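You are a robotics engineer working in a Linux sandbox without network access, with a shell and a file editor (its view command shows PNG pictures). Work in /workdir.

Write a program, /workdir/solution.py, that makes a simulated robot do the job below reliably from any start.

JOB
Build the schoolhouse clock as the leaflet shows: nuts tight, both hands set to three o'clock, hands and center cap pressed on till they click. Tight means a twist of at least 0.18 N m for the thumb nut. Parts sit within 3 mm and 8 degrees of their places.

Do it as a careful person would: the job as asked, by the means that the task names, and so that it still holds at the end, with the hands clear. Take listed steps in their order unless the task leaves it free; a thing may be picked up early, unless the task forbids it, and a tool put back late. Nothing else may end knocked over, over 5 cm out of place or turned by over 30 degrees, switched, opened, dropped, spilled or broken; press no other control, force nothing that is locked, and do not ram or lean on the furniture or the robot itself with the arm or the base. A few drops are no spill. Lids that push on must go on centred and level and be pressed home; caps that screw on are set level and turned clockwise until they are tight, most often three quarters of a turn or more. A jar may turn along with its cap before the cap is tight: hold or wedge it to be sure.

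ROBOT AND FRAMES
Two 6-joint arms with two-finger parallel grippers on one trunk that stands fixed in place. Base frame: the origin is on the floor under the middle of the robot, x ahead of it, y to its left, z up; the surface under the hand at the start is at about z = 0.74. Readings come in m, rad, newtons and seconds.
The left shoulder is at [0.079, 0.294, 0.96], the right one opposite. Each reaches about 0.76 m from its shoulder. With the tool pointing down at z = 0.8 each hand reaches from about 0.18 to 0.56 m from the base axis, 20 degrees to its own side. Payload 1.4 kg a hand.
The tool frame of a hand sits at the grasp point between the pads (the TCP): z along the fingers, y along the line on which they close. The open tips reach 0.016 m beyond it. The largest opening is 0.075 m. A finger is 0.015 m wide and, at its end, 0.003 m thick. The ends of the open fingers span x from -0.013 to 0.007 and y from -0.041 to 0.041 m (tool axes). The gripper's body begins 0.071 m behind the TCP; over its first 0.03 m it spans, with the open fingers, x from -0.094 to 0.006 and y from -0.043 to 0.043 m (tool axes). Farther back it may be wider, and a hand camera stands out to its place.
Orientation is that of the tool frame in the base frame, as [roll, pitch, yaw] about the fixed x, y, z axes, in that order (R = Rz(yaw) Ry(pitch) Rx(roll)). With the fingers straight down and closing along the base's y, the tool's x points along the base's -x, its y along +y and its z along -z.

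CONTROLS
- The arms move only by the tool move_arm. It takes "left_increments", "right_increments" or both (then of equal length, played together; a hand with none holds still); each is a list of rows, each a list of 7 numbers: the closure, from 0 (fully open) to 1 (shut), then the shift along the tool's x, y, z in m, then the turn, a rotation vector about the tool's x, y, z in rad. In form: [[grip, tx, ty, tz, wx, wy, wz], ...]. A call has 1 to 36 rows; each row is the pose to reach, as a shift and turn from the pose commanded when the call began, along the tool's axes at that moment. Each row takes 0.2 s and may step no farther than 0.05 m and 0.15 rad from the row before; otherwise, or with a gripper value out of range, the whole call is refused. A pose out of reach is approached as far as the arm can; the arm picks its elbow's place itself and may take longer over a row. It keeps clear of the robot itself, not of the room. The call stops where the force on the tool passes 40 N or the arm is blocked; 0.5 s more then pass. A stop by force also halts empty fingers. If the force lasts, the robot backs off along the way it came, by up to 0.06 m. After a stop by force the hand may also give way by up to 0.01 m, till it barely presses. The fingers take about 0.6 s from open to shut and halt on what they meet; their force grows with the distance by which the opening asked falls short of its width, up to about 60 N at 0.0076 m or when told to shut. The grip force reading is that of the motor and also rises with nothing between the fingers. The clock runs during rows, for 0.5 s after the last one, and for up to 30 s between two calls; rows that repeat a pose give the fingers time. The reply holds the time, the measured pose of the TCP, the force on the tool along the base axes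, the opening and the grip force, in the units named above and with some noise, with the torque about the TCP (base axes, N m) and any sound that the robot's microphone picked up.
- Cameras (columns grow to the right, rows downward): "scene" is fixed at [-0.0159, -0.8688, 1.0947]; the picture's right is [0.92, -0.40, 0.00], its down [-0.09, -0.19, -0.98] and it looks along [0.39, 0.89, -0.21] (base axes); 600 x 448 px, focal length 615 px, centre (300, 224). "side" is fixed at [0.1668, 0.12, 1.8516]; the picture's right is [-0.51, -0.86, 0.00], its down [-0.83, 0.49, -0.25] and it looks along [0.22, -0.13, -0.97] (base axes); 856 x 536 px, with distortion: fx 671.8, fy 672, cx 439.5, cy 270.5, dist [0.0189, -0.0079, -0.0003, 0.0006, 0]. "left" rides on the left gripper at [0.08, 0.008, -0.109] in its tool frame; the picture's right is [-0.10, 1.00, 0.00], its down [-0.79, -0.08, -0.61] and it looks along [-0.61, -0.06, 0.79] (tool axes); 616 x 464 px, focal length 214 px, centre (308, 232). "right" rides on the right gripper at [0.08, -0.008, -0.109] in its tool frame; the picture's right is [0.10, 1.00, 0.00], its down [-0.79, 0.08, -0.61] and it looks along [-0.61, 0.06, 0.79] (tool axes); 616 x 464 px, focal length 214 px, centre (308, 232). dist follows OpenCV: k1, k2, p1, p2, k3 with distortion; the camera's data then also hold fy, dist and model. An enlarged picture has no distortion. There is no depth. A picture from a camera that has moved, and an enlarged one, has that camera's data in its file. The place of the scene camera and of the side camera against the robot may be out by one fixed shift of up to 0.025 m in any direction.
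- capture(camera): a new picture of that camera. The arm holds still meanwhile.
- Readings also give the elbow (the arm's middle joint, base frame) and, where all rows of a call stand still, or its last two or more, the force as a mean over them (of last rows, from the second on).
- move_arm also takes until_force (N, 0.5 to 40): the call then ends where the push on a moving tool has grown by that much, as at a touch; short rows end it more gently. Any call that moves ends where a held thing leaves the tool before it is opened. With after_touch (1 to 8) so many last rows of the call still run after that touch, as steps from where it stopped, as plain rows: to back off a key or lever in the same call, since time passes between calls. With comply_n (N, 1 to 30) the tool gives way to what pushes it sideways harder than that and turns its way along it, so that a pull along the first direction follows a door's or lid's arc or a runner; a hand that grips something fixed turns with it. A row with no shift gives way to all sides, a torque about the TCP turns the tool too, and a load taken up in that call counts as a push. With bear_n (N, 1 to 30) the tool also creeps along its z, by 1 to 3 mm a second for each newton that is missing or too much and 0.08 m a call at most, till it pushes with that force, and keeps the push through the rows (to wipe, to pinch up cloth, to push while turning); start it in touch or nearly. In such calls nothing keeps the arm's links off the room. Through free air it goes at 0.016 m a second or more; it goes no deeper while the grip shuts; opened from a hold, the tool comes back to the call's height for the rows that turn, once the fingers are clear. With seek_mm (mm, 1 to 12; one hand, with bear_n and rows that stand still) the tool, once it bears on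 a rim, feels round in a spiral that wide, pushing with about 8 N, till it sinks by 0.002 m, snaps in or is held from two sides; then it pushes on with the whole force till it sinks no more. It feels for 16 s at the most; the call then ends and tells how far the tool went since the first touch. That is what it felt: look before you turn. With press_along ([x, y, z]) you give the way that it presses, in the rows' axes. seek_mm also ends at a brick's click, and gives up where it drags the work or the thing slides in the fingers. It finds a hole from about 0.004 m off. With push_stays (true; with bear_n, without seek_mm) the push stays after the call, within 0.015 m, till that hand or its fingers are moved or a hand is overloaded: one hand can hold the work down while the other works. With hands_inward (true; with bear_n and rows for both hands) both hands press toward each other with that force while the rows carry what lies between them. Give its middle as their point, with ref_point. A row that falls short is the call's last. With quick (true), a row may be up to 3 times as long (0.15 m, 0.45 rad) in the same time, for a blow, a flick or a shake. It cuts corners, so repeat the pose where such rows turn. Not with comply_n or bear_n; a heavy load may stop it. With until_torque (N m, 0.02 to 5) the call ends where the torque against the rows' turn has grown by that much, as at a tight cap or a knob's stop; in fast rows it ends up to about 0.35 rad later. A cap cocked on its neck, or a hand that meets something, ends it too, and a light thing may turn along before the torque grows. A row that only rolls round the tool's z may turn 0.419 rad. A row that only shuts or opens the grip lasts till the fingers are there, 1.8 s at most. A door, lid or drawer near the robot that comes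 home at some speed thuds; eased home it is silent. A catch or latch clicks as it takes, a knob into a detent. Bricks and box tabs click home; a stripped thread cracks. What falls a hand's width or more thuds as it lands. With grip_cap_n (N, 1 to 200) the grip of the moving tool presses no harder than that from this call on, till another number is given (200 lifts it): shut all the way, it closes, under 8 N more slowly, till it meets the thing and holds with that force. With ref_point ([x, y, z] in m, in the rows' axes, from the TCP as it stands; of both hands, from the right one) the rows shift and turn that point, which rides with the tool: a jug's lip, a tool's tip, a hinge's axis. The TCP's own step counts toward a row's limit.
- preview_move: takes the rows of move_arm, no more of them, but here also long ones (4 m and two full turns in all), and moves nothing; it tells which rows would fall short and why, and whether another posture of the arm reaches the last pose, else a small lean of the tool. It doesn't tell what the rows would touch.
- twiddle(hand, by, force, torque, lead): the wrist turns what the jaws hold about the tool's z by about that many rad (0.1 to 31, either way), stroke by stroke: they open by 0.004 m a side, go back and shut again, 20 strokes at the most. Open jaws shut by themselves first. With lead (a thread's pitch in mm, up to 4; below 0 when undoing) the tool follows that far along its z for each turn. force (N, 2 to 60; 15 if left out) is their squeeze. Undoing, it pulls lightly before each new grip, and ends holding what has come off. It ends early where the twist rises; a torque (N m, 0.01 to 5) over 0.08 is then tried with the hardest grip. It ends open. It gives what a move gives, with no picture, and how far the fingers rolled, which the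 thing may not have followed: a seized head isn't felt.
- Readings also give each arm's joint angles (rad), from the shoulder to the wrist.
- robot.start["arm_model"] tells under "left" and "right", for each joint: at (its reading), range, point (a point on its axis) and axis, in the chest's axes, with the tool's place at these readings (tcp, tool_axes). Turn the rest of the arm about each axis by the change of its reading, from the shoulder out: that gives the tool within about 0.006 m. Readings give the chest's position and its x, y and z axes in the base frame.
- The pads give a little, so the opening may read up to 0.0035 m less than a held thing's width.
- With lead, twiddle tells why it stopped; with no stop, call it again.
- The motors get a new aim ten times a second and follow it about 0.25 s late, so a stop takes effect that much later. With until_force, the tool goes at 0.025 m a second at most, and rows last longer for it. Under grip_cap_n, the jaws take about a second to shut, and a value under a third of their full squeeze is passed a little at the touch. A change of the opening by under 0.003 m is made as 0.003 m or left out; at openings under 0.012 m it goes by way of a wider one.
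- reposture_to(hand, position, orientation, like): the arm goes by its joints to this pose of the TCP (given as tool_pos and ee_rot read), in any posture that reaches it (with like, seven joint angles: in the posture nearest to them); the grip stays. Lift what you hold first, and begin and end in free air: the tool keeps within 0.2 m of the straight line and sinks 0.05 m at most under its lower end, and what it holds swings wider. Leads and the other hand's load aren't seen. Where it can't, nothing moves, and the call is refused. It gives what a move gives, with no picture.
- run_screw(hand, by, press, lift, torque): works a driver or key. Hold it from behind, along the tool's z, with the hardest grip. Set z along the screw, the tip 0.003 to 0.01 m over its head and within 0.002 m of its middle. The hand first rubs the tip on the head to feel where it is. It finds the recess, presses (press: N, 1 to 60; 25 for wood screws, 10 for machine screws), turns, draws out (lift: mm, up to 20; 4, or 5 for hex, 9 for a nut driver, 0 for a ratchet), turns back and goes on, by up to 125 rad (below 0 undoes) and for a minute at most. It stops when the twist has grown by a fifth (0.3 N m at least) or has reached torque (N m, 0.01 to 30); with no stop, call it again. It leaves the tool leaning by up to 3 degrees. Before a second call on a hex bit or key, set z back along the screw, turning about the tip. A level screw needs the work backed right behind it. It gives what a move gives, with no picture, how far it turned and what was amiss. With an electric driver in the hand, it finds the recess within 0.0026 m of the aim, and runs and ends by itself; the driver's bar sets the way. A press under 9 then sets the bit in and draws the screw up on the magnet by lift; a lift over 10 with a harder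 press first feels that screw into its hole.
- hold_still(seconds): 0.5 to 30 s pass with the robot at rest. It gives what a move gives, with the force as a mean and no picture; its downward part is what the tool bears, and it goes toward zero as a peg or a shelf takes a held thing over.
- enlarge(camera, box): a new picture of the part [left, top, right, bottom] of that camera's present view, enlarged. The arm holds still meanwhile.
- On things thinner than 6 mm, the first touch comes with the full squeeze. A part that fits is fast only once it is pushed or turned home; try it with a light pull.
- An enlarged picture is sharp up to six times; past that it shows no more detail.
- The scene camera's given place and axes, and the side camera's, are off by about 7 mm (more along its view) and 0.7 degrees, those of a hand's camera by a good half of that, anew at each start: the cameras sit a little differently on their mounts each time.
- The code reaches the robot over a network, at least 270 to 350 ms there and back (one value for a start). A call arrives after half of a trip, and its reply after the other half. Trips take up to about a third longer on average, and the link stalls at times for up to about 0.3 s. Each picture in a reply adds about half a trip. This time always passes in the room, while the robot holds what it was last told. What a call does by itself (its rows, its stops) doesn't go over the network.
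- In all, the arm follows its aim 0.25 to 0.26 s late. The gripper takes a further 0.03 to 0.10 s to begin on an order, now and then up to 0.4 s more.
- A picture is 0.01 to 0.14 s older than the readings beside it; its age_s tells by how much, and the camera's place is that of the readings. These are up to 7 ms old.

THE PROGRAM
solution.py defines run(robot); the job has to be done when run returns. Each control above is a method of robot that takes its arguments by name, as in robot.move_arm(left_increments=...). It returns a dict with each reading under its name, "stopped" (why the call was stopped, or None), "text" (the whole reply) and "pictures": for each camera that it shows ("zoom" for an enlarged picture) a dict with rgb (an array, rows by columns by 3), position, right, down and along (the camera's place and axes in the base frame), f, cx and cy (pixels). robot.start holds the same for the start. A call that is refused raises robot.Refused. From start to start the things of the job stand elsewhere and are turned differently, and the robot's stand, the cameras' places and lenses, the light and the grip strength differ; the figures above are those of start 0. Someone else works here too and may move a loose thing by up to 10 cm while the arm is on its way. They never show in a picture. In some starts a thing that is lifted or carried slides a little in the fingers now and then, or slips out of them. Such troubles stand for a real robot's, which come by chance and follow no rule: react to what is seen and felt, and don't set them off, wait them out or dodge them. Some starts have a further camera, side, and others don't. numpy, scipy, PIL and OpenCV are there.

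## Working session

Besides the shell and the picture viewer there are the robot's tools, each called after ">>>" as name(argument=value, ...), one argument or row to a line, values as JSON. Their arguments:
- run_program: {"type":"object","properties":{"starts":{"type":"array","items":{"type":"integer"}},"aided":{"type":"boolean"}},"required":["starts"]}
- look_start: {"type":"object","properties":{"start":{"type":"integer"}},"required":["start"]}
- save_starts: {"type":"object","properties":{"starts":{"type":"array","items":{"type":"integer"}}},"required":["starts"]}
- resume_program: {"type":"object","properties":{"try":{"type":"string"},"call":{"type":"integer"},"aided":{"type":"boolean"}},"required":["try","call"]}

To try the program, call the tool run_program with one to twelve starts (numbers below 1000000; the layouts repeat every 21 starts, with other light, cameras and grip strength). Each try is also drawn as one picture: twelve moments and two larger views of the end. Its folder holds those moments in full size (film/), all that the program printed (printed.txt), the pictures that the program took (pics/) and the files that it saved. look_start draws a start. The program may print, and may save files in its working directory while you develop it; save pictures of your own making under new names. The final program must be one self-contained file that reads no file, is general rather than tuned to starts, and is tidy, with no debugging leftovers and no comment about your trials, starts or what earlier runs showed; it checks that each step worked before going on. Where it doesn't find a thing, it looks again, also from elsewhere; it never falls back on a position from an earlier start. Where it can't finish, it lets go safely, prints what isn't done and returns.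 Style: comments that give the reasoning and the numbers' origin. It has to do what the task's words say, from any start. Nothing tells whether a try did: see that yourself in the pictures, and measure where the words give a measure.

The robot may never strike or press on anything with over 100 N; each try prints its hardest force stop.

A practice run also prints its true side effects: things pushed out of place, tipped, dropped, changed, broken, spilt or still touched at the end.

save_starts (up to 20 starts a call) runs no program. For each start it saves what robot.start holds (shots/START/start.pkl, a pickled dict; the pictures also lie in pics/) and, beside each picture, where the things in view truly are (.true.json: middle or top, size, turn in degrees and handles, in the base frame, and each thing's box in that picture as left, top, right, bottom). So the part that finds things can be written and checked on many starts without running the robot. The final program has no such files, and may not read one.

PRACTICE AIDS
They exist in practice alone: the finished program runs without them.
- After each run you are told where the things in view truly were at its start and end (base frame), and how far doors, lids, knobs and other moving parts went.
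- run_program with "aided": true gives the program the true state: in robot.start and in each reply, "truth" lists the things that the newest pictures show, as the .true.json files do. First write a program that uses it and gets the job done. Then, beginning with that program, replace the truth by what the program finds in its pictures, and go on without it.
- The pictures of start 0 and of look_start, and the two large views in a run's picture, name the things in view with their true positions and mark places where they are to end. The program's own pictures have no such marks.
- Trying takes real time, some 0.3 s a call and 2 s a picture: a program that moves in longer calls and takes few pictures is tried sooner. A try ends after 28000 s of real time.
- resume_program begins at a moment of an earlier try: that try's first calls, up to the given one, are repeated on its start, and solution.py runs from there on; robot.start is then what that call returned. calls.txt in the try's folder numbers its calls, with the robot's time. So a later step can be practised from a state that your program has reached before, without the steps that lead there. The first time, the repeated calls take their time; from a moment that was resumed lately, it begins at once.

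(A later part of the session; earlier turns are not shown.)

```bash
cd /workdir && wc -l src/*.py && cat src/i_moves.py
```

```text
   150 src/a_base.py
   106 src/b_models.py
   251 src/c_vision.py
   250 src/d_arm.py
   137 src/e_sight.py
   159 src/f_room.py
   342 src/g_bench.py
   337 src/h_plan.py
   596 src/i_moves.py
   113 src/j_job.py
  2441 total


# -------------------------------------------------------------- manoeuvres

class Fitting:
    """Brings what a hand holds down onto its pin or stud.  Heights are in mm.

    Every move leaves the joints somewhere in their slack, about 0.6 mm from
    where they should be, but the readings tell where.  So the part is tapped
    on lightly, again and again, wherever the hole is most likely to be.
    """

    OFFSETS = (np.indices((61, 61)).transpose(1, 2, 0) - 30) * 0.1

    def __init__(self, bench, arm, part, place, turn):
        self.bench, self.arm, self.part = bench, arm, part
        self.place, self.turn = np.array(place, float), turn
        self.hover, self.entry, self.final = SEATS[part.name][2:]
        self.wanted = np.zeros(2)          # where to land, from place
        self.lead = np.zeros(3)            # x, y and turn added to the aim
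        square = (self.OFFSETS ** 2).sum(2)
        # The cameras place the hole to about 0.6 mm, now and then to 1.5 only.
        self.odds = np.exp(-square / (2 * 0.6 ** 2)) + 0.05 * np.exp(-square / (2 * 1.5 ** 2))
        self.taps = 0

    def goal(self, height, turn=0.0):
        """The tool pose that puts the part at this height over where it is to land."""
        spot = np.r_[self.place + self.wanted + self.lead[:2], height] * MM
        return self.arm.tool_for(self.bench.back.pose @ shift(*spot)
                                 @ spin(self.turn + self.lead[2] + turn))

    def where(self):
        """The part's offset from its place, its height, and its turn from the right one."""
        T = inv(self.bench.back.pose) @ self.arm.tool @ self.arm.held
        turn = 0 if SEATS[self.part.name][1] is None else wrap(yaw_of(T) - self.turn)
        return T[:2, 3] / MM - self.place, T[2, 3] / MM, turn

    @property
    def height(self):
        return self.where()[1]

    def move(self, heights, push=0.0, turns=0.0):
        self.arm.follow([self.goal(*row) for row in np.broadcast(heights, turns)], push=push)
        log("   at", *self.where(), "push", np.max(push), self.arm.reply[self.arm.side + "_ft_force"], said(self.arm.reply))  #dev

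    def correct(self):
        """Most of a miss is chance, so only a part of it is made up for."""
        offset, _, turn = self.where()
        self.lead = np.clip(self.lead - 0.35 * np.r_[offset - self.wanted, turn], -3, 3)

    def review(self, search=0.0):
        """Measure the clock and the load anew; either may have shifted."""
        if self.part.name != "dial":       # which hides the back
            self.bench.see_clock(self.arm, search)
        if self.arm.load:
            self.bench.see_load(self.arm)

    def descend(self, height):
        """Go down in stages; False if something is in the way."""
        while self.height > height + 2.5:
            low = max(self.height - 12, height)
            self.move(np.linspace(self.height, low, 4)[1:])
            if self.height > low + 4.5:
                return False
            self.correct()
            if low == height:
                break
        return True

    def tap(self):
        """Lift a little and land with about 3 N."""
        level = self.entry if self.descend(self.entry + 5) else self.height
        if self.taps % 4 == 0:
            self.review()
        self.taps += 1
        self.move(level + np.array([5, 5, 3, 1.5, 0, -1.5, -3]), (0, 0, 0, 0, 0, 1, 2))
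        return self.where()[0]

    def rule_out(self, offset, catch):
        """The hole is hardly within catch (mm) of this offset; aim where it now may be."""
        self.odds *= 1 - 0.85 * (norm(self.OFFSETS - offset, axis=2) < catch)
        self.wanted = self.OFFSETS[least(-ndimage.gaussian_filter(self.odds, 5))]

    def find_hole(self):
        """Tap till the part drops onto its pin."""
        # Press fits have next to no lead-in; bores that turn have a millimetre.
        catch = 0.4 if self.part.name in PRESSED else 0.8
        # The part's height in the fingers may be 4 mm out, so only a longer drop counts.
        inside = self.entry - min(5.5, 0.55 * (self.entry - self.final))
        for _ in range(45):
            offset = self.tap()
            if inside < self.height < self.entry - 1.5:
                self.move([inside - 1.5] * 2, 2)
            if self.height < inside:
                log("CAUGHT", self.part.name, self.taps, offset, "in tool", (inv(self.arm.tool) @ self.bench.back.pose)[:2, :2] @ offset)  #dev
                self.wanted = offset
                return
            self.correct()
            self.rule_out(offset, catch)
        raise Trouble(f"the {self.part.name} does not find its place")

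    def land(self, within):
        """Tap till the landing is this close (mm) to where it should be."""
        for k in range(12):
            offset = self.tap()
            if norm(offset - self.wanted) < within * (1 + 0.1 * k):
                break
            self.correct()
        return offset

    def slide_home(self):
        """Lower a gear or the dial; rock it where it jams, turn it where teeth meet end on."""
        pitch = 0.2 if LOOKS[self.part.name][2] else 0.02      # a tooth, or the studs' play
        for k, step in enumerate((0, 0.5, 0.5, 0.5, -1, -1, -0.5, -0.5, 1.5, 1, 1, -2, -2, 2)):
            jammed = not self.descend(self.final + 4)
            # Teeth meet 6.6 mm or more over the seat; once they mesh, the clock would turn along.
            meshed = self.height < self.final + 5
            if jammed or meshed and k > 1:
                # Steps of 2.4 rad spread the tries evenly round the pin.
                self.wanted = 0.8 * np.array([np.cos(2.4 * k), np.sin(2.4 * k)])
                self.move([self.height + 2])
            if not meshed:
                self.lead[2] += step * pitch
            self.move([max(self.height - 4, self.final - 1)] * 2, 2 + 0.3 * k)
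            if self.height < self.final + 1.8:
                return
        raise Trouble(f"the {self.part.name} does not go down")

    def press(self):
        """Push harder and harder till the click, but not till the fingers slide (25 N)."""
        level = max(self.height, self.final)
        for push in np.arange(4, 20, 1.5):
            self.move([level], push)
            # The arm gives 0.14 mm to the newton more than its motors tell.
            if self.bench.clicked(self.part) or self.height + 0.14 * push < self.final - 1.5:
                break


class Builder(Planner):
    """Moves the parts about and fits them."""

    def __init__(self, robot):
        super().__init__(robot)
        self.axle = np.zeros(2)            # where (mm) the hands go, in the clock's frame

    # Handling loose parts

    def close_in(self, arm, T, within=0.002):
        """Go the last bit to T, to within a finger's tolerance."""
        for _ in range(3):
            arm.settle(T, 0.006)
            miss = (arm.tool - T)[:3, 3]
            log("   close in", miss * 1e3)  #dev
            if norm(miss) < within:
                break
        if miss[2] > 0.004 or norm(miss) > 0.007:
            raise Trouble("something is in the fingers' way")

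    def grip(self, arm, part, T, H):
        """Take hold of the part, whose pose is T, with the grasp H."""
        self.close_in(arm, T @ H)
        arm.grasp, arm.held = H, inv(arm.tool) @ T
        arm.held[1, 3] = 0                 # the fingers centre it
        arm.set_fingers(0)
        log("grip", part.name, arm.width * 1e3)  #dev
        if not arm.holds(part):
            raise Trouble(f"the fingers missed the {part.name}")

    def pick(self, arm, part, yaw, tilt):
        """Measure a loose part from close by, lift it, and see how it sits in the fingers."""
        log("PICK", part.name, arm.side, yaw, tilt)  #dev
        H, planned, room = grasp(part.name, yaw, tilt), yaw_of(part.pose), headroom(part.name)

        def phase():
            """A round part is taken as planned, whichever way its teeth stand."""
            return spin(part.name in ROUND and planned - yaw_of(part.pose))

        self.shunned.append((arm, part.pose @ H))
        self.rest(arm.partner)
        self.go(arm, shift(z=room + 0.01) @ part.pose @ H, opening_for(part.name))
        self.watch(arm)
        self.locate(arm, part, 0.012)
        arm.settle(shift(z=room) @ part.pose @ phase() @ H)
        self.locate(arm, part, 0.004)
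        self.grip(arm, part, part.pose, phase() @ H)
        arm.grasp, arm.load, part.origin, part.pose = H, part, on_table(part.pose @ phase()), None
        arm.rise(0.022)
        self.see_load(arm)

    def let_go(self, arm, rise, wider=0.012):
        """Open only a little, since other things stand close by, and rise."""
        arm.ease()
        arm.set_fingers(arm.width + wider)
        arm.load = None
        arm.rise(rise)

    def put(self, arm, T):
        """Set the load down on the table at T, and see where it has ended."""
        log("PUT", arm.load.name, mm(T))  #dev
        part = arm.load
        self.go(arm, arm.tool_for(shift(z=0.025) @ T))
        self.watch(arm)
        arm.settle(arm.tool_for(shift(z=0.025) @ T))
        self.see_load(arm)
        arm.follow([arm.tool_for(shift(z=z * MM) @ T) for z in (18, 12, 7, 4, 2, 0, -2, -3)])
< truncated lines 254-353 >
...w, turn, tilt = least(total)
        self.carry(self.back, self.arms[a], YAWS[yaw], TILTS[tilt], clock @ spin(YAWS[turn]))

    def slide_clock(self, clock):
        """Turn and shift the clock on the table, by the dial's ring."""
        log("SLIDE", mm(clock))  #dev
        seat = self.dial.seat
        obstacles = self.obstacles([p for p in self.parts if p is self.back or p.seat is not None],
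                                   resting=True)
        total = sum(self.efforts("dial", on_table(T) @ seat, obstacles, 0.045) + TILTS
                    for T in (self.back.pose, clock))
        if not np.isfinite(total.min()):
            raise Trouble("the clock cannot be reached")
        a, yaw, tilt = least(total)
        arm, H = self.arms[a], grasp("dial", YAWS[yaw], TILTS[tilt])
        self.come_over(arm, seat @ H, 0.045, opening_for("dial"))
        self.grip(arm, self.dial, self.back.pose @ seat, H)
        start, tool = self.back.pose, arm.tool
        # Of the two ways round, take the one that the wrist can go.
        a, b = arm.joints(tool), arm.joints(clock @ seat @ H)
        rough = (b - a)[[0, 5]].sum()
        angle = rough + wrap(yaw_of(clock) - yaw_of(start) - rough)
        way_there = np.r_[(clock - start)[:2, 3], 0]
        steps = 3 + int(max(abs(angle) / 0.1, norm(way_there) / 0.008))
        poses = [pose(about(2, t * angle) @ start[:3, :3], start[:3, 3] + t * way_there)
                 for t in np.linspace(0, 1, steps)]
        arm.follow([T @ inv(start) @ tool for T in poses])
        self.back.pose = on_table(arm.tool @ inv(tool) @ start)
        self.let_go(arm, 0.045)
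        self.see_clock(arm)

    def come_over(self, arm, T, rise, opening):
        """Bring the empty hand to rest above the tool pose T of the clock's frame."""
        self.rest(arm.partner)
        self.go(arm, shift(z=rise) @ self.back.pose @ T, opening)
        self.see_clock(arm)
        arm.settle(shift(z=rise) @ self.back.pose @ T)
        self.see_clock(arm, 0)

    # Fitting

    def approach(self, fitting):
        """Bring the load over its place on the clock."""
        arm = fitting.arm
        self.go(arm, fitting.goal(fitting.hover))
        fitting.review(0.015)
        arm.settle(fitting.goal(fitting.hover))

    def see_axle(self, arm):
        """Where (mm) the gears' tubes stand against the dial, which has play on its studs."""
        view = arm.look(corners(AXLE, self.back.pose), 1.6)
        T, _ = match(view, AXLE, self.back.pose, 0.004)
        T, share = fit(view, AXLE, T, (0.002, 0.002) + (1e-4,) * 4, (12, 8, 4, 3))
        snap("axle", view, (AXLE, T))  #dev
        offset = (inv(self.back.pose) @ T)[:2, 3] / MM
        log("AXLE", share, offset)  #dev
        return offset if share > 0.5 and norm(offset) < 2 else np.zeros(2)

    def bring(self, part):
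        """Fetch a gear, the dial, a hand or the cap, and get it started on its pin or studs."""
        place, turn, _, _, final = SEATS[part.name]
        arm, yaw, tilt, more = self.prepare(part, self.seat_efforts(part.name, self.back.pose))
        turn = (turn or 0) + more
        if part.name in ("dial", "hour hand"):
            # These hide what they go on, so the hand looks first, from where it will be.
            T = shift(z=final * MM) @ grasp(part.name, yaw, tilt)
            self.come_over(arm, T, 0.042, opening_for(part.name))
        if part.name == "hour hand":
            self.axle = self.see_axle(arm)
        if part.name in PRESSED:
            place = self.axle
        self.pick(arm, part, yaw, tilt)
        part.snaps = sum(each.snaps for each in self.arms)
        fitting = Fitting(self, arm, part, place, turn)
        if part.name == "double gear":     # its wheel only just clears the minute gear's tube
            fitting.wanted = np.array([4.0, 0])
        self.approach(fitting)
        fitting.descend(fitting.entry + 6)
        fitting.wanted = np.zeros(2)
        fitting.find_hole()
        part.seat = shift(*np.r_[place, final] * MM) @ spin(turn)
        return fitting

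    def visit(self, part):
        """Bring a hand over a part that is on the clock; gives the arm and a grasp."""
        efforts = (self.seat_efforts(part.name, self.back.pose, part.seat[:2, 3] / MM)
                   + self.graspable(part.name))
        if not np.isfinite(efforts.min()):
            raise Trouble(f"the {part.name} cannot be reached on the clock")
        a, yaw, tilt = least(efforts)
        arm, H = self.arms[a], grasp(part.name, YAWS[yaw], TILTS[tilt])
        _, turn, hover, _, final = SEATS[part.name]
        self.come_over(arm, pose(about(2, turn or 0), part.seat[:3, 3]) @ H, (hover - final) * MM,
                       opening_for(part.name))
        return arm, H

    def take_again(self, part):
        """Grip a part that is on its pin, but too high or turned wrong."""
        arm, H = self.visit(part)
        turn = SEATS[part.name][1]
        T = part.seat @ self.see_fitted(arm, part)
        self.grip(arm, part, self.back.pose @ (pose(p=T[:3, 3]) if turn is None else T), H)
        arm.load = part
        fitting = Fitting(self, arm, part, part.seat[:2, 3] / MM, turn or 0)
        for _ in range(3):
            fitting.review(0.015)
            _, height, wrong = fitting.where()
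            # A hand that has clicked drives the gears; 8 N keep the clock from turning along.
            fitting.move(height, 8 * self.clicked(part), np.linspace(wrong, 0, 4))
        return fitting

    def clicked(self, part):
        """Whether a hand or the cap has been heard to click since it was fetched."""
        part.fast = part.name in PRESSED and sum(arm.snaps for arm in self.arms) > part.snaps
        return part.fast

    def fit_part(self, part):
        """Put a gear, the dial, a hand or the cap on, and see that it sits."""
        fitting = self.bring(part) if part.seat is None else self.take_again(part)
        arm = fitting.arm
        if part.name not in PRESSED:
            fitting.slide_home()
        elif not self.clicked(part):
            fitting.descend(fitting.final + 3)
            fitting.press()
        if part.name in ROUND:
            part.seat = pose(p=part.seat[:3, 3]) @ spin(
                yaw_of(inv(self.back.pose) @ arm.tool @ arm.held))
        self.let_go(arm, (fitting.hover - fitting.final) * MM, 0.008)
        if part.name in PRESSED and not self.clicked(part):
            self.tamp(arm, part)
        self.inspect(arm, part)

    def tamp(self, arm, part):
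        """Press a hub home with the fingertips on its rim, where they cannot slide down."""
        arm.set_fingers(PRESSED[part.name])
        self.see_clock(arm)
        rim = self.back.pose @ part.seat @ self.see_fitted(arm, part)
        rim = apply(rim, (0, 0, corners(part.shape, np.eye(4))[:, 2].max() + TIP_Z))
        T = pose(tool_axes(yaw_of(arm.tool[:3, :3] @ DOWN)), rim)
        self.close_in(arm, shift(z=0.005) @ T, 0.001)
        # The arm stops at 40 N as read, of which its friction may be 5.
        for push in np.arange(5, 36, 2.5):
            arm.follow([T, T], push=push)
            log("   tamp", push, mm(inv(T) @ arm.tool), arm.reply[arm.side + "_ft_force"], said(arm.reply))  #dev
            if self.clicked(part):
                break
        arm.ease()
        arm.rise(0.03)
        if not self.clicked(part):
            raise Trouble(f"the {part.name} does not click")
        arm.set_fingers(opening_for(part.name))

    def see_fitted(self, arm, part):
        """A fitted part's pose against its seat; one that is not there has to be sought."""
        if part is self.dial:              # the clock's pose has just been taken from it
            return np.eye(4)
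        entry, final = SEATS[part.name][3:]
        for roll in (0, 0.9, -0.9):
            if roll:
                self.go(arm, lookout(arm, apply(self.back.pose, part.seat[:3, 3]), roll, 0.2, 0.08))
                self.see_clock(arm)
            seat, results = self.back.pose @ part.seat, []
            # A loose part may hang at any height on its pin.
            for lift in [0] if part.fast else np.arange(0, entry - final + 3, 7):
                guess = shift(z=lift * MM) @ seat
                results.append(self.measure(arm.look(corners(part.shape, guess), 1.7), part, guess,
                                            0.006, (0.0005, 0.0005, 0.004, 0.002, 0.002, 0.2)))
                log("FITTED", part.name, lift, results[-1][1], mm(inv(seat) @ results[-1][0]))  #dev
                if results[-1][1] > 0.5:
                    break
            T, share = max(results, key=lambda result: result[1])
            if share > 0.35:
                return inv(seat) @ T
        if part.fast:                      # the click or the twist has told that it is there
            return np.eye(4)
        part.seat = None
        raise Trouble(f"the {part.name} is not on the clock")

    def inspect(self, arm, part):
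        """The task allows 3 mm and 8 degrees; half of that angle is left for backlash."""
        level = self.back.pose[2, 3]
        self.see_clock(arm)
        T = self.see_fitted(arm, part)
        if (self.back.pose[2, 3] - level if part is self.dial else T[2, 3]) > 0.003:
            raise Trouble(f"the {part.name} sits too high")
        if part.name.endswith("hand") and abs(yaw_of(T)) > 4 * DEG:
            raise Trouble(f"the {part.name} does not point to three o'clock")
        part.done = True

    def hold_down(self, arm, T):
        """Press on the dial at T (clock frame); else the clock would turn along with a nut."""
        self.shunned.append((arm, self.back.pose @ T))
        self.come_over(arm, T, 0.025, 0)
        T = self.back.pose @ T
        arm.follow([shift(z=z * MM) @ T for z in (18, 12, 7, 3, 0, 0, 0, 0)],
                   push=(0, 0, 0, 0, 2, 7, 13, HOLD_PUSH))
        log("HOLD", mm(inv(T) @ arm.tool), arm.reply[arm.side + "_ft_force"])  #dev

    def fit_nut(self):
        """Screw the handiest nut onto the handiest free stud, or go on with a loose one."""
        nuts = [part for part in self.parts if part.name == "nut"]
        for nut in nuts:
            if nut.fast and not nut.done:  # another stroke might strip its thread
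                return self.inspect(self.visit(nut)[0], nut)
        taken = {tuple(np.round(nut.seat[:2, 3] / MM, 1)): nut
                 for nut in nuts if nut.seat is not None}
        posts = ([post for post in taken if not taken[post].done]
                 or [post for post in POSTS if post not in taken])
        plan = self.plan_nut(posts, [0])
        log("NUT", plan[0], getattr(self, "best_gap", 0) * 1e3)  #dev
        if plan[0] > STAGING + 0.6:
            turned = self.plan_nut(posts, wrap(YAWS[1:]))
            log("NUT turned", turned[0], self.best_gap * 1e3)  #dev
            if turned[0] < plan[0]:
                self.slide_clock(turned[1])
                plan = self.plan_nut(posts, [0])
        if not np.isfinite(plan[0]):
            raise Trouble("no stud can be reached")
        _, clock, post, arm, hold = plan
        hold, nut = inv(clock) @ hold, taken.get(post)
        stud = apply(clock, np.r_[post, STUD_TOP] * MM)
        if nut is None:
            seats = np.full((2, 24, len(TILTS)), np.inf)
            seats[self.arms.index(arm), :, 0] = 0
            nut = min((nut for nut in nuts if nut.seat is None),
                      key=lambda nut: chain(self.pick_efforts(nut), seats).min())
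            _, yaw, _, _ = self.prepare(nut, seats)
            self.pick(arm, nut, yaw, 0)
            self.hold_down(arm.partner, hold)
            turn = arm.azimuth(stud) + arm.flaws[5] + STROKE - yaw - yaw_of(clock)
            self.start_nut(Fitting(self, arm, nut, post, turn))
        else:
            self.hold_down(arm.partner, hold)
            self.go(arm, stroke_poses(arm, stud + (0, 0, 0.02), 0), NUT_OPENING)
            self.see_clock(arm)
            arm.glide(stroke_poses(arm, apply(self.back.pose, nut.seat[:3, 3] + (0, 0, 0.006)), 0))
        self.screw_down(arm, nut)
        self.let_go(arm, 0.03)
        arm.partner.ease()
        self.inspect(arm, nut)
        self.rest(arm)
        arm.partner.rise(0.03)

    def start_nut(self, fitting):
        """Turn the nut on the stud's end till a light pull no longer lifts it."""
        arm, nut, turns = fitting.arm, fitting.part, np.linspace(0, -2 * STROKE, 28)
        self.approach(fitting)
        for _ in range(6):
            offset = fitting.land(0.6)
            # From here on it may be on the thread, so after a mishap it must be let go.
            nut.seat = shift(*np.r_[fitting.place, fitting.final] * MM)
            fitting.move(fitting.entry - 2, 1.5, turns)
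            low = fitting.height
            fitting.move(low + np.array([1, 4, 7]), 0, turns[-1])
            log("STARTED?", offset, low, fitting.height)  #dev
            if fitting.height < low + 3.5:
                fitting.move([low], 0, turns[-1])
                arm.load, nut.strokes = None, 1
                return
            nut.seat = None
            fitting.move(fitting.entry + 7, 0, turns[::-1])
            fitting.rule_out(offset, 0.8)
        raise Trouble("the nut does not take the thread")

    def screw_down(self, arm, nut):
        """Turn the nut, stroke by stroke, till it is tight."""
        twists = [0]
        for _ in range(16):                # 6.5 mm at 1 mm a turn are about eleven strokes
            arm.play([arm.reading], NUT_OPENING)
            # With the tips 4 mm over its seat, the fingers have the nut at any height.
            tips = apply(self.back.pose, nut.seat[:3, 3] + (0, 0, 0.004))
            rolls = np.linspace(arm.joints(arm.reading)[5], STROKE, 13)
            arm.follow(stroke_poses(arm, tips + (0, 0, 0.002), rolls), quick=True)
            self.see_clock(arm, 0)
            T = pose(p=apply(self.back.pose, nut.seat[:3, 3]))
            self.grip(arm, nut, T, inv(T) @ stroke_poses(arm, T[:3, 3] + (0, 0, 0.004), STROKE))
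            poses = [arm.tool @ arm.held @ spin(turn) @ inv(arm.held)
                     for turn in np.linspace(0, -2 * STROKE, 28)[1:]]
            while poses:
                # Once the nut is down, the twist grows by 0.02 N m with each row.
                rows = 3 if twists[-1] > 0.09 else 9 if nut.strokes > 5 else 27
                arm.follow(poses[:rows])
                poses = poses[rows:]
                twists.append(arm.reply[arm.side + "_wrist_torque"][2])
                log("   twist", nut.strokes, len(poses), twists[-1], "lag", (arm.joints(arm.reading) - arm.joints(arm.aim))[5] * 1e3, arm.reply[arm.side + "_ft_force"], said(arm.reply))  #dev
                # A single reading is out by up to 0.1 N m; the mean of eight needs less margin.
                if np.mean(twists[-2:]) > TIGHT or np.mean(twists[-8:]) > 0.8 * TIGHT:
                    nut.fast = True
                    return
            nut.strokes += 1
        raise Trouble("the nut does not get tight")
```

```bash
cd /workdir && sed -n 225,335p src/i_moves.py
```

```text
        self.rest(arm.partner)
        self.go(arm, tool(0, 0, 0.03), opening)
        self.watch(arm)
        self.locate(arm, part, 0.012)
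        arm.settle(tool(0, 0, 0.018))
        self.locate(arm, part, 0.004)
        self.close_in(arm, tool(0, 0, 0.01))
        arm.follow([tool(0, 0, z * MM) for z in (7, 4, 2, 0, 0, 0)],
                   push=(0, 0, 0, 0, push / 2, push))
        log("   touch", mm(inv(tool(0, 0, 0)) @ arm.tool), (arm.tool - tool(0, 0, 0))[:3, 3] * 1e3, arm.reply[arm.side + "_ft_force"])  #dev
        snap("touch", arm.look(corners(part.shape, part.pose), 3), (part.shape, part.pose))  #dev
        start = arm.tool
        arm.follow(between(tool(0, 0, 0), tool(*way), 0.005), push=push)
        log("   dragged", (arm.tool - start)[:3, 3] * 1e3, arm.reply[arm.side + "_ft_force"], said(arm.reply))  #dev
        part.pose = on_table(shift(*(arm.tool - start)[:3, 3]) @ part.pose)
        snap("dragged", arm.look(corners(part.shape, part.pose), 3), (part.shape, part.pose))  #dev
        arm.ease()
        arm.rise(0.03)
        # It may have turned, or stayed behind.
        part.pose = None
        self.spot(arm, [part], 0.66)
        self.search()

    def prepare(self, part, seats):
        """Set the part down elsewhere, if need be, till one grasp takes it to its seat.

        Gives that grasp's arm, yaw and tilt, and the turn it will have on the seat.
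        """
        before = np.inf
        for left in range(6, -1, -1):
            picks = self.pick_efforts(part)
            direct = chain(picks, seats)[:, :, :None if part.name in ROUND else 1]
            staged, move = np.inf, None
            if left and direct.min() > STAGING + 0.6:
                staged, move = self.plan_staging(part, picks, seats)
            if staged > before - 0.1:      # the last move has led no further
                staged = np.inf
            log("PLAN", part.name, "pick", picks.min(), "seat", seats.min(), "direct", direct.min(), "staged", staged)  #dev
            awkward = picks.min() > AWKWARD or not np.isfinite(min(staged, direct.min()))
            drag = left and awkward and np.isfinite(seats.min()) and self.plan_drag(part)
            if drag:
                self.drag(part, *drag)
            elif staged < direct.min():
                before = staged
                self.carry(part, *move)
            elif np.isfinite(direct.min()):
                a, yaw, turn, tilt = least(direct)
                return self.arms[a], YAWS[yaw], TILTS[tilt], YAWS[turn]
            else:
                break
        raise Trouble(f"the {part.name} cannot be reached")

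    # Placing the clock

    def set_up(self):
        """Clear the station and put the back there, turned as suits the dial."""
        # What lies beyond a grasp is drawn in now; later the clock may be in the way of that.
        bare = self.obstacles(self.parts, resting=True)
        for part in self.parts * 3:
            drag = self.pick_efforts(part, bare).min() > AWKWARD and self.plan_drag(part)
            if drag:
                self.drag(part, *drag)
        self.station = self.plan_station()
        clock = pose(self.back.pose[:3, :3], np.r_[self.station, TABLE])
        for part in self.parts[2:]:
            if self.in_the_way(part, self.station):
                seats = self.seat_efforts(part.name, clock, obstacles=bare)
                _, move = self.plan_staging(part, self.pick_efforts(part), seats)
                if move is None:
                    raise Trouble(f"the {part.name} cannot be moved out of the way")
                self.carry(part, *move)
        there = self.efforts("back", clock, self.obstacles([self.back], resting=True),
                             headroom("back") + 0.01)
        onward = chain(self.pick_efforts(self.dial),
                       self.seat_efforts("dial", clock, obstacles=bare))
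        total = (chain(self.pick_efforts(self.back), there)
                 + (np.minimum(onward.min((0, 1, 3)), 10) + 0.05 * np.abs(wrap(YAWS)))[:, None])
        log("BACK", total.min())  #dev
        if not np.isfinite(total.min()):
            raise Trouble("the back cannot be reached")
        a, yaw, turn, tilt = least(total)
        self.carry(self.back, self.arms[a], YAWS[yaw], TILTS[tilt], clock @ spin(YAWS[turn]))

    def slide_clock(self, clock):
        """Turn and shift the clock on the table, by the dial's ring."""
        log("SLIDE", mm(clock))  #dev
        seat = self.dial.seat
        obstacles = self.obstacles([p for p in self.parts if p is self.back or p.seat is not None],
                                   resting=True)
        total = sum(self.efforts("dial", on_table(T) @ seat, obstacles, 0.045) + TILTS
                    for T in (self.back.pose, clock))
        if not np.isfinite(total.min()):
            raise Trouble("the clock cannot be reached")
        a, yaw, tilt = least(total)
        arm, H = self.arms[a], grasp("dial", YAWS[yaw], TILTS[tilt])
        self.come_over(arm, seat @ H, 0.045, opening_for("dial"))
        self.grip(arm, self.dial, self.back.pose @ seat, H)
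        start, tool = self.back.pose, arm.tool
        # Of the two ways round, take the one that the wrist can go.
        a, b = arm.joints(tool), arm.joints(clock @ seat @ H)
        rough = (b - a)[[0, 5]].sum()
        angle = rough + wrap(yaw_of(clock) - yaw_of(start) - rough)
        way_there = np.r_[(clock - start)[:2, 3], 0]
        steps = 3 + int(max(abs(angle) / 0.1, norm(way_there) / 0.008))
        poses = [pose(about(2, t * angle) @ start[:3, :3], start[:3, 3] + t * way_there)
                 for t in np.linspace(0, 1, steps)]
        arm.follow([T @ inv(start) @ tool for T in poses])
        self.back.pose = on_table(arm.tool @ inv(tool) @ start)
        self.let_go(arm, 0.045)
        self.see_clock(arm)
```

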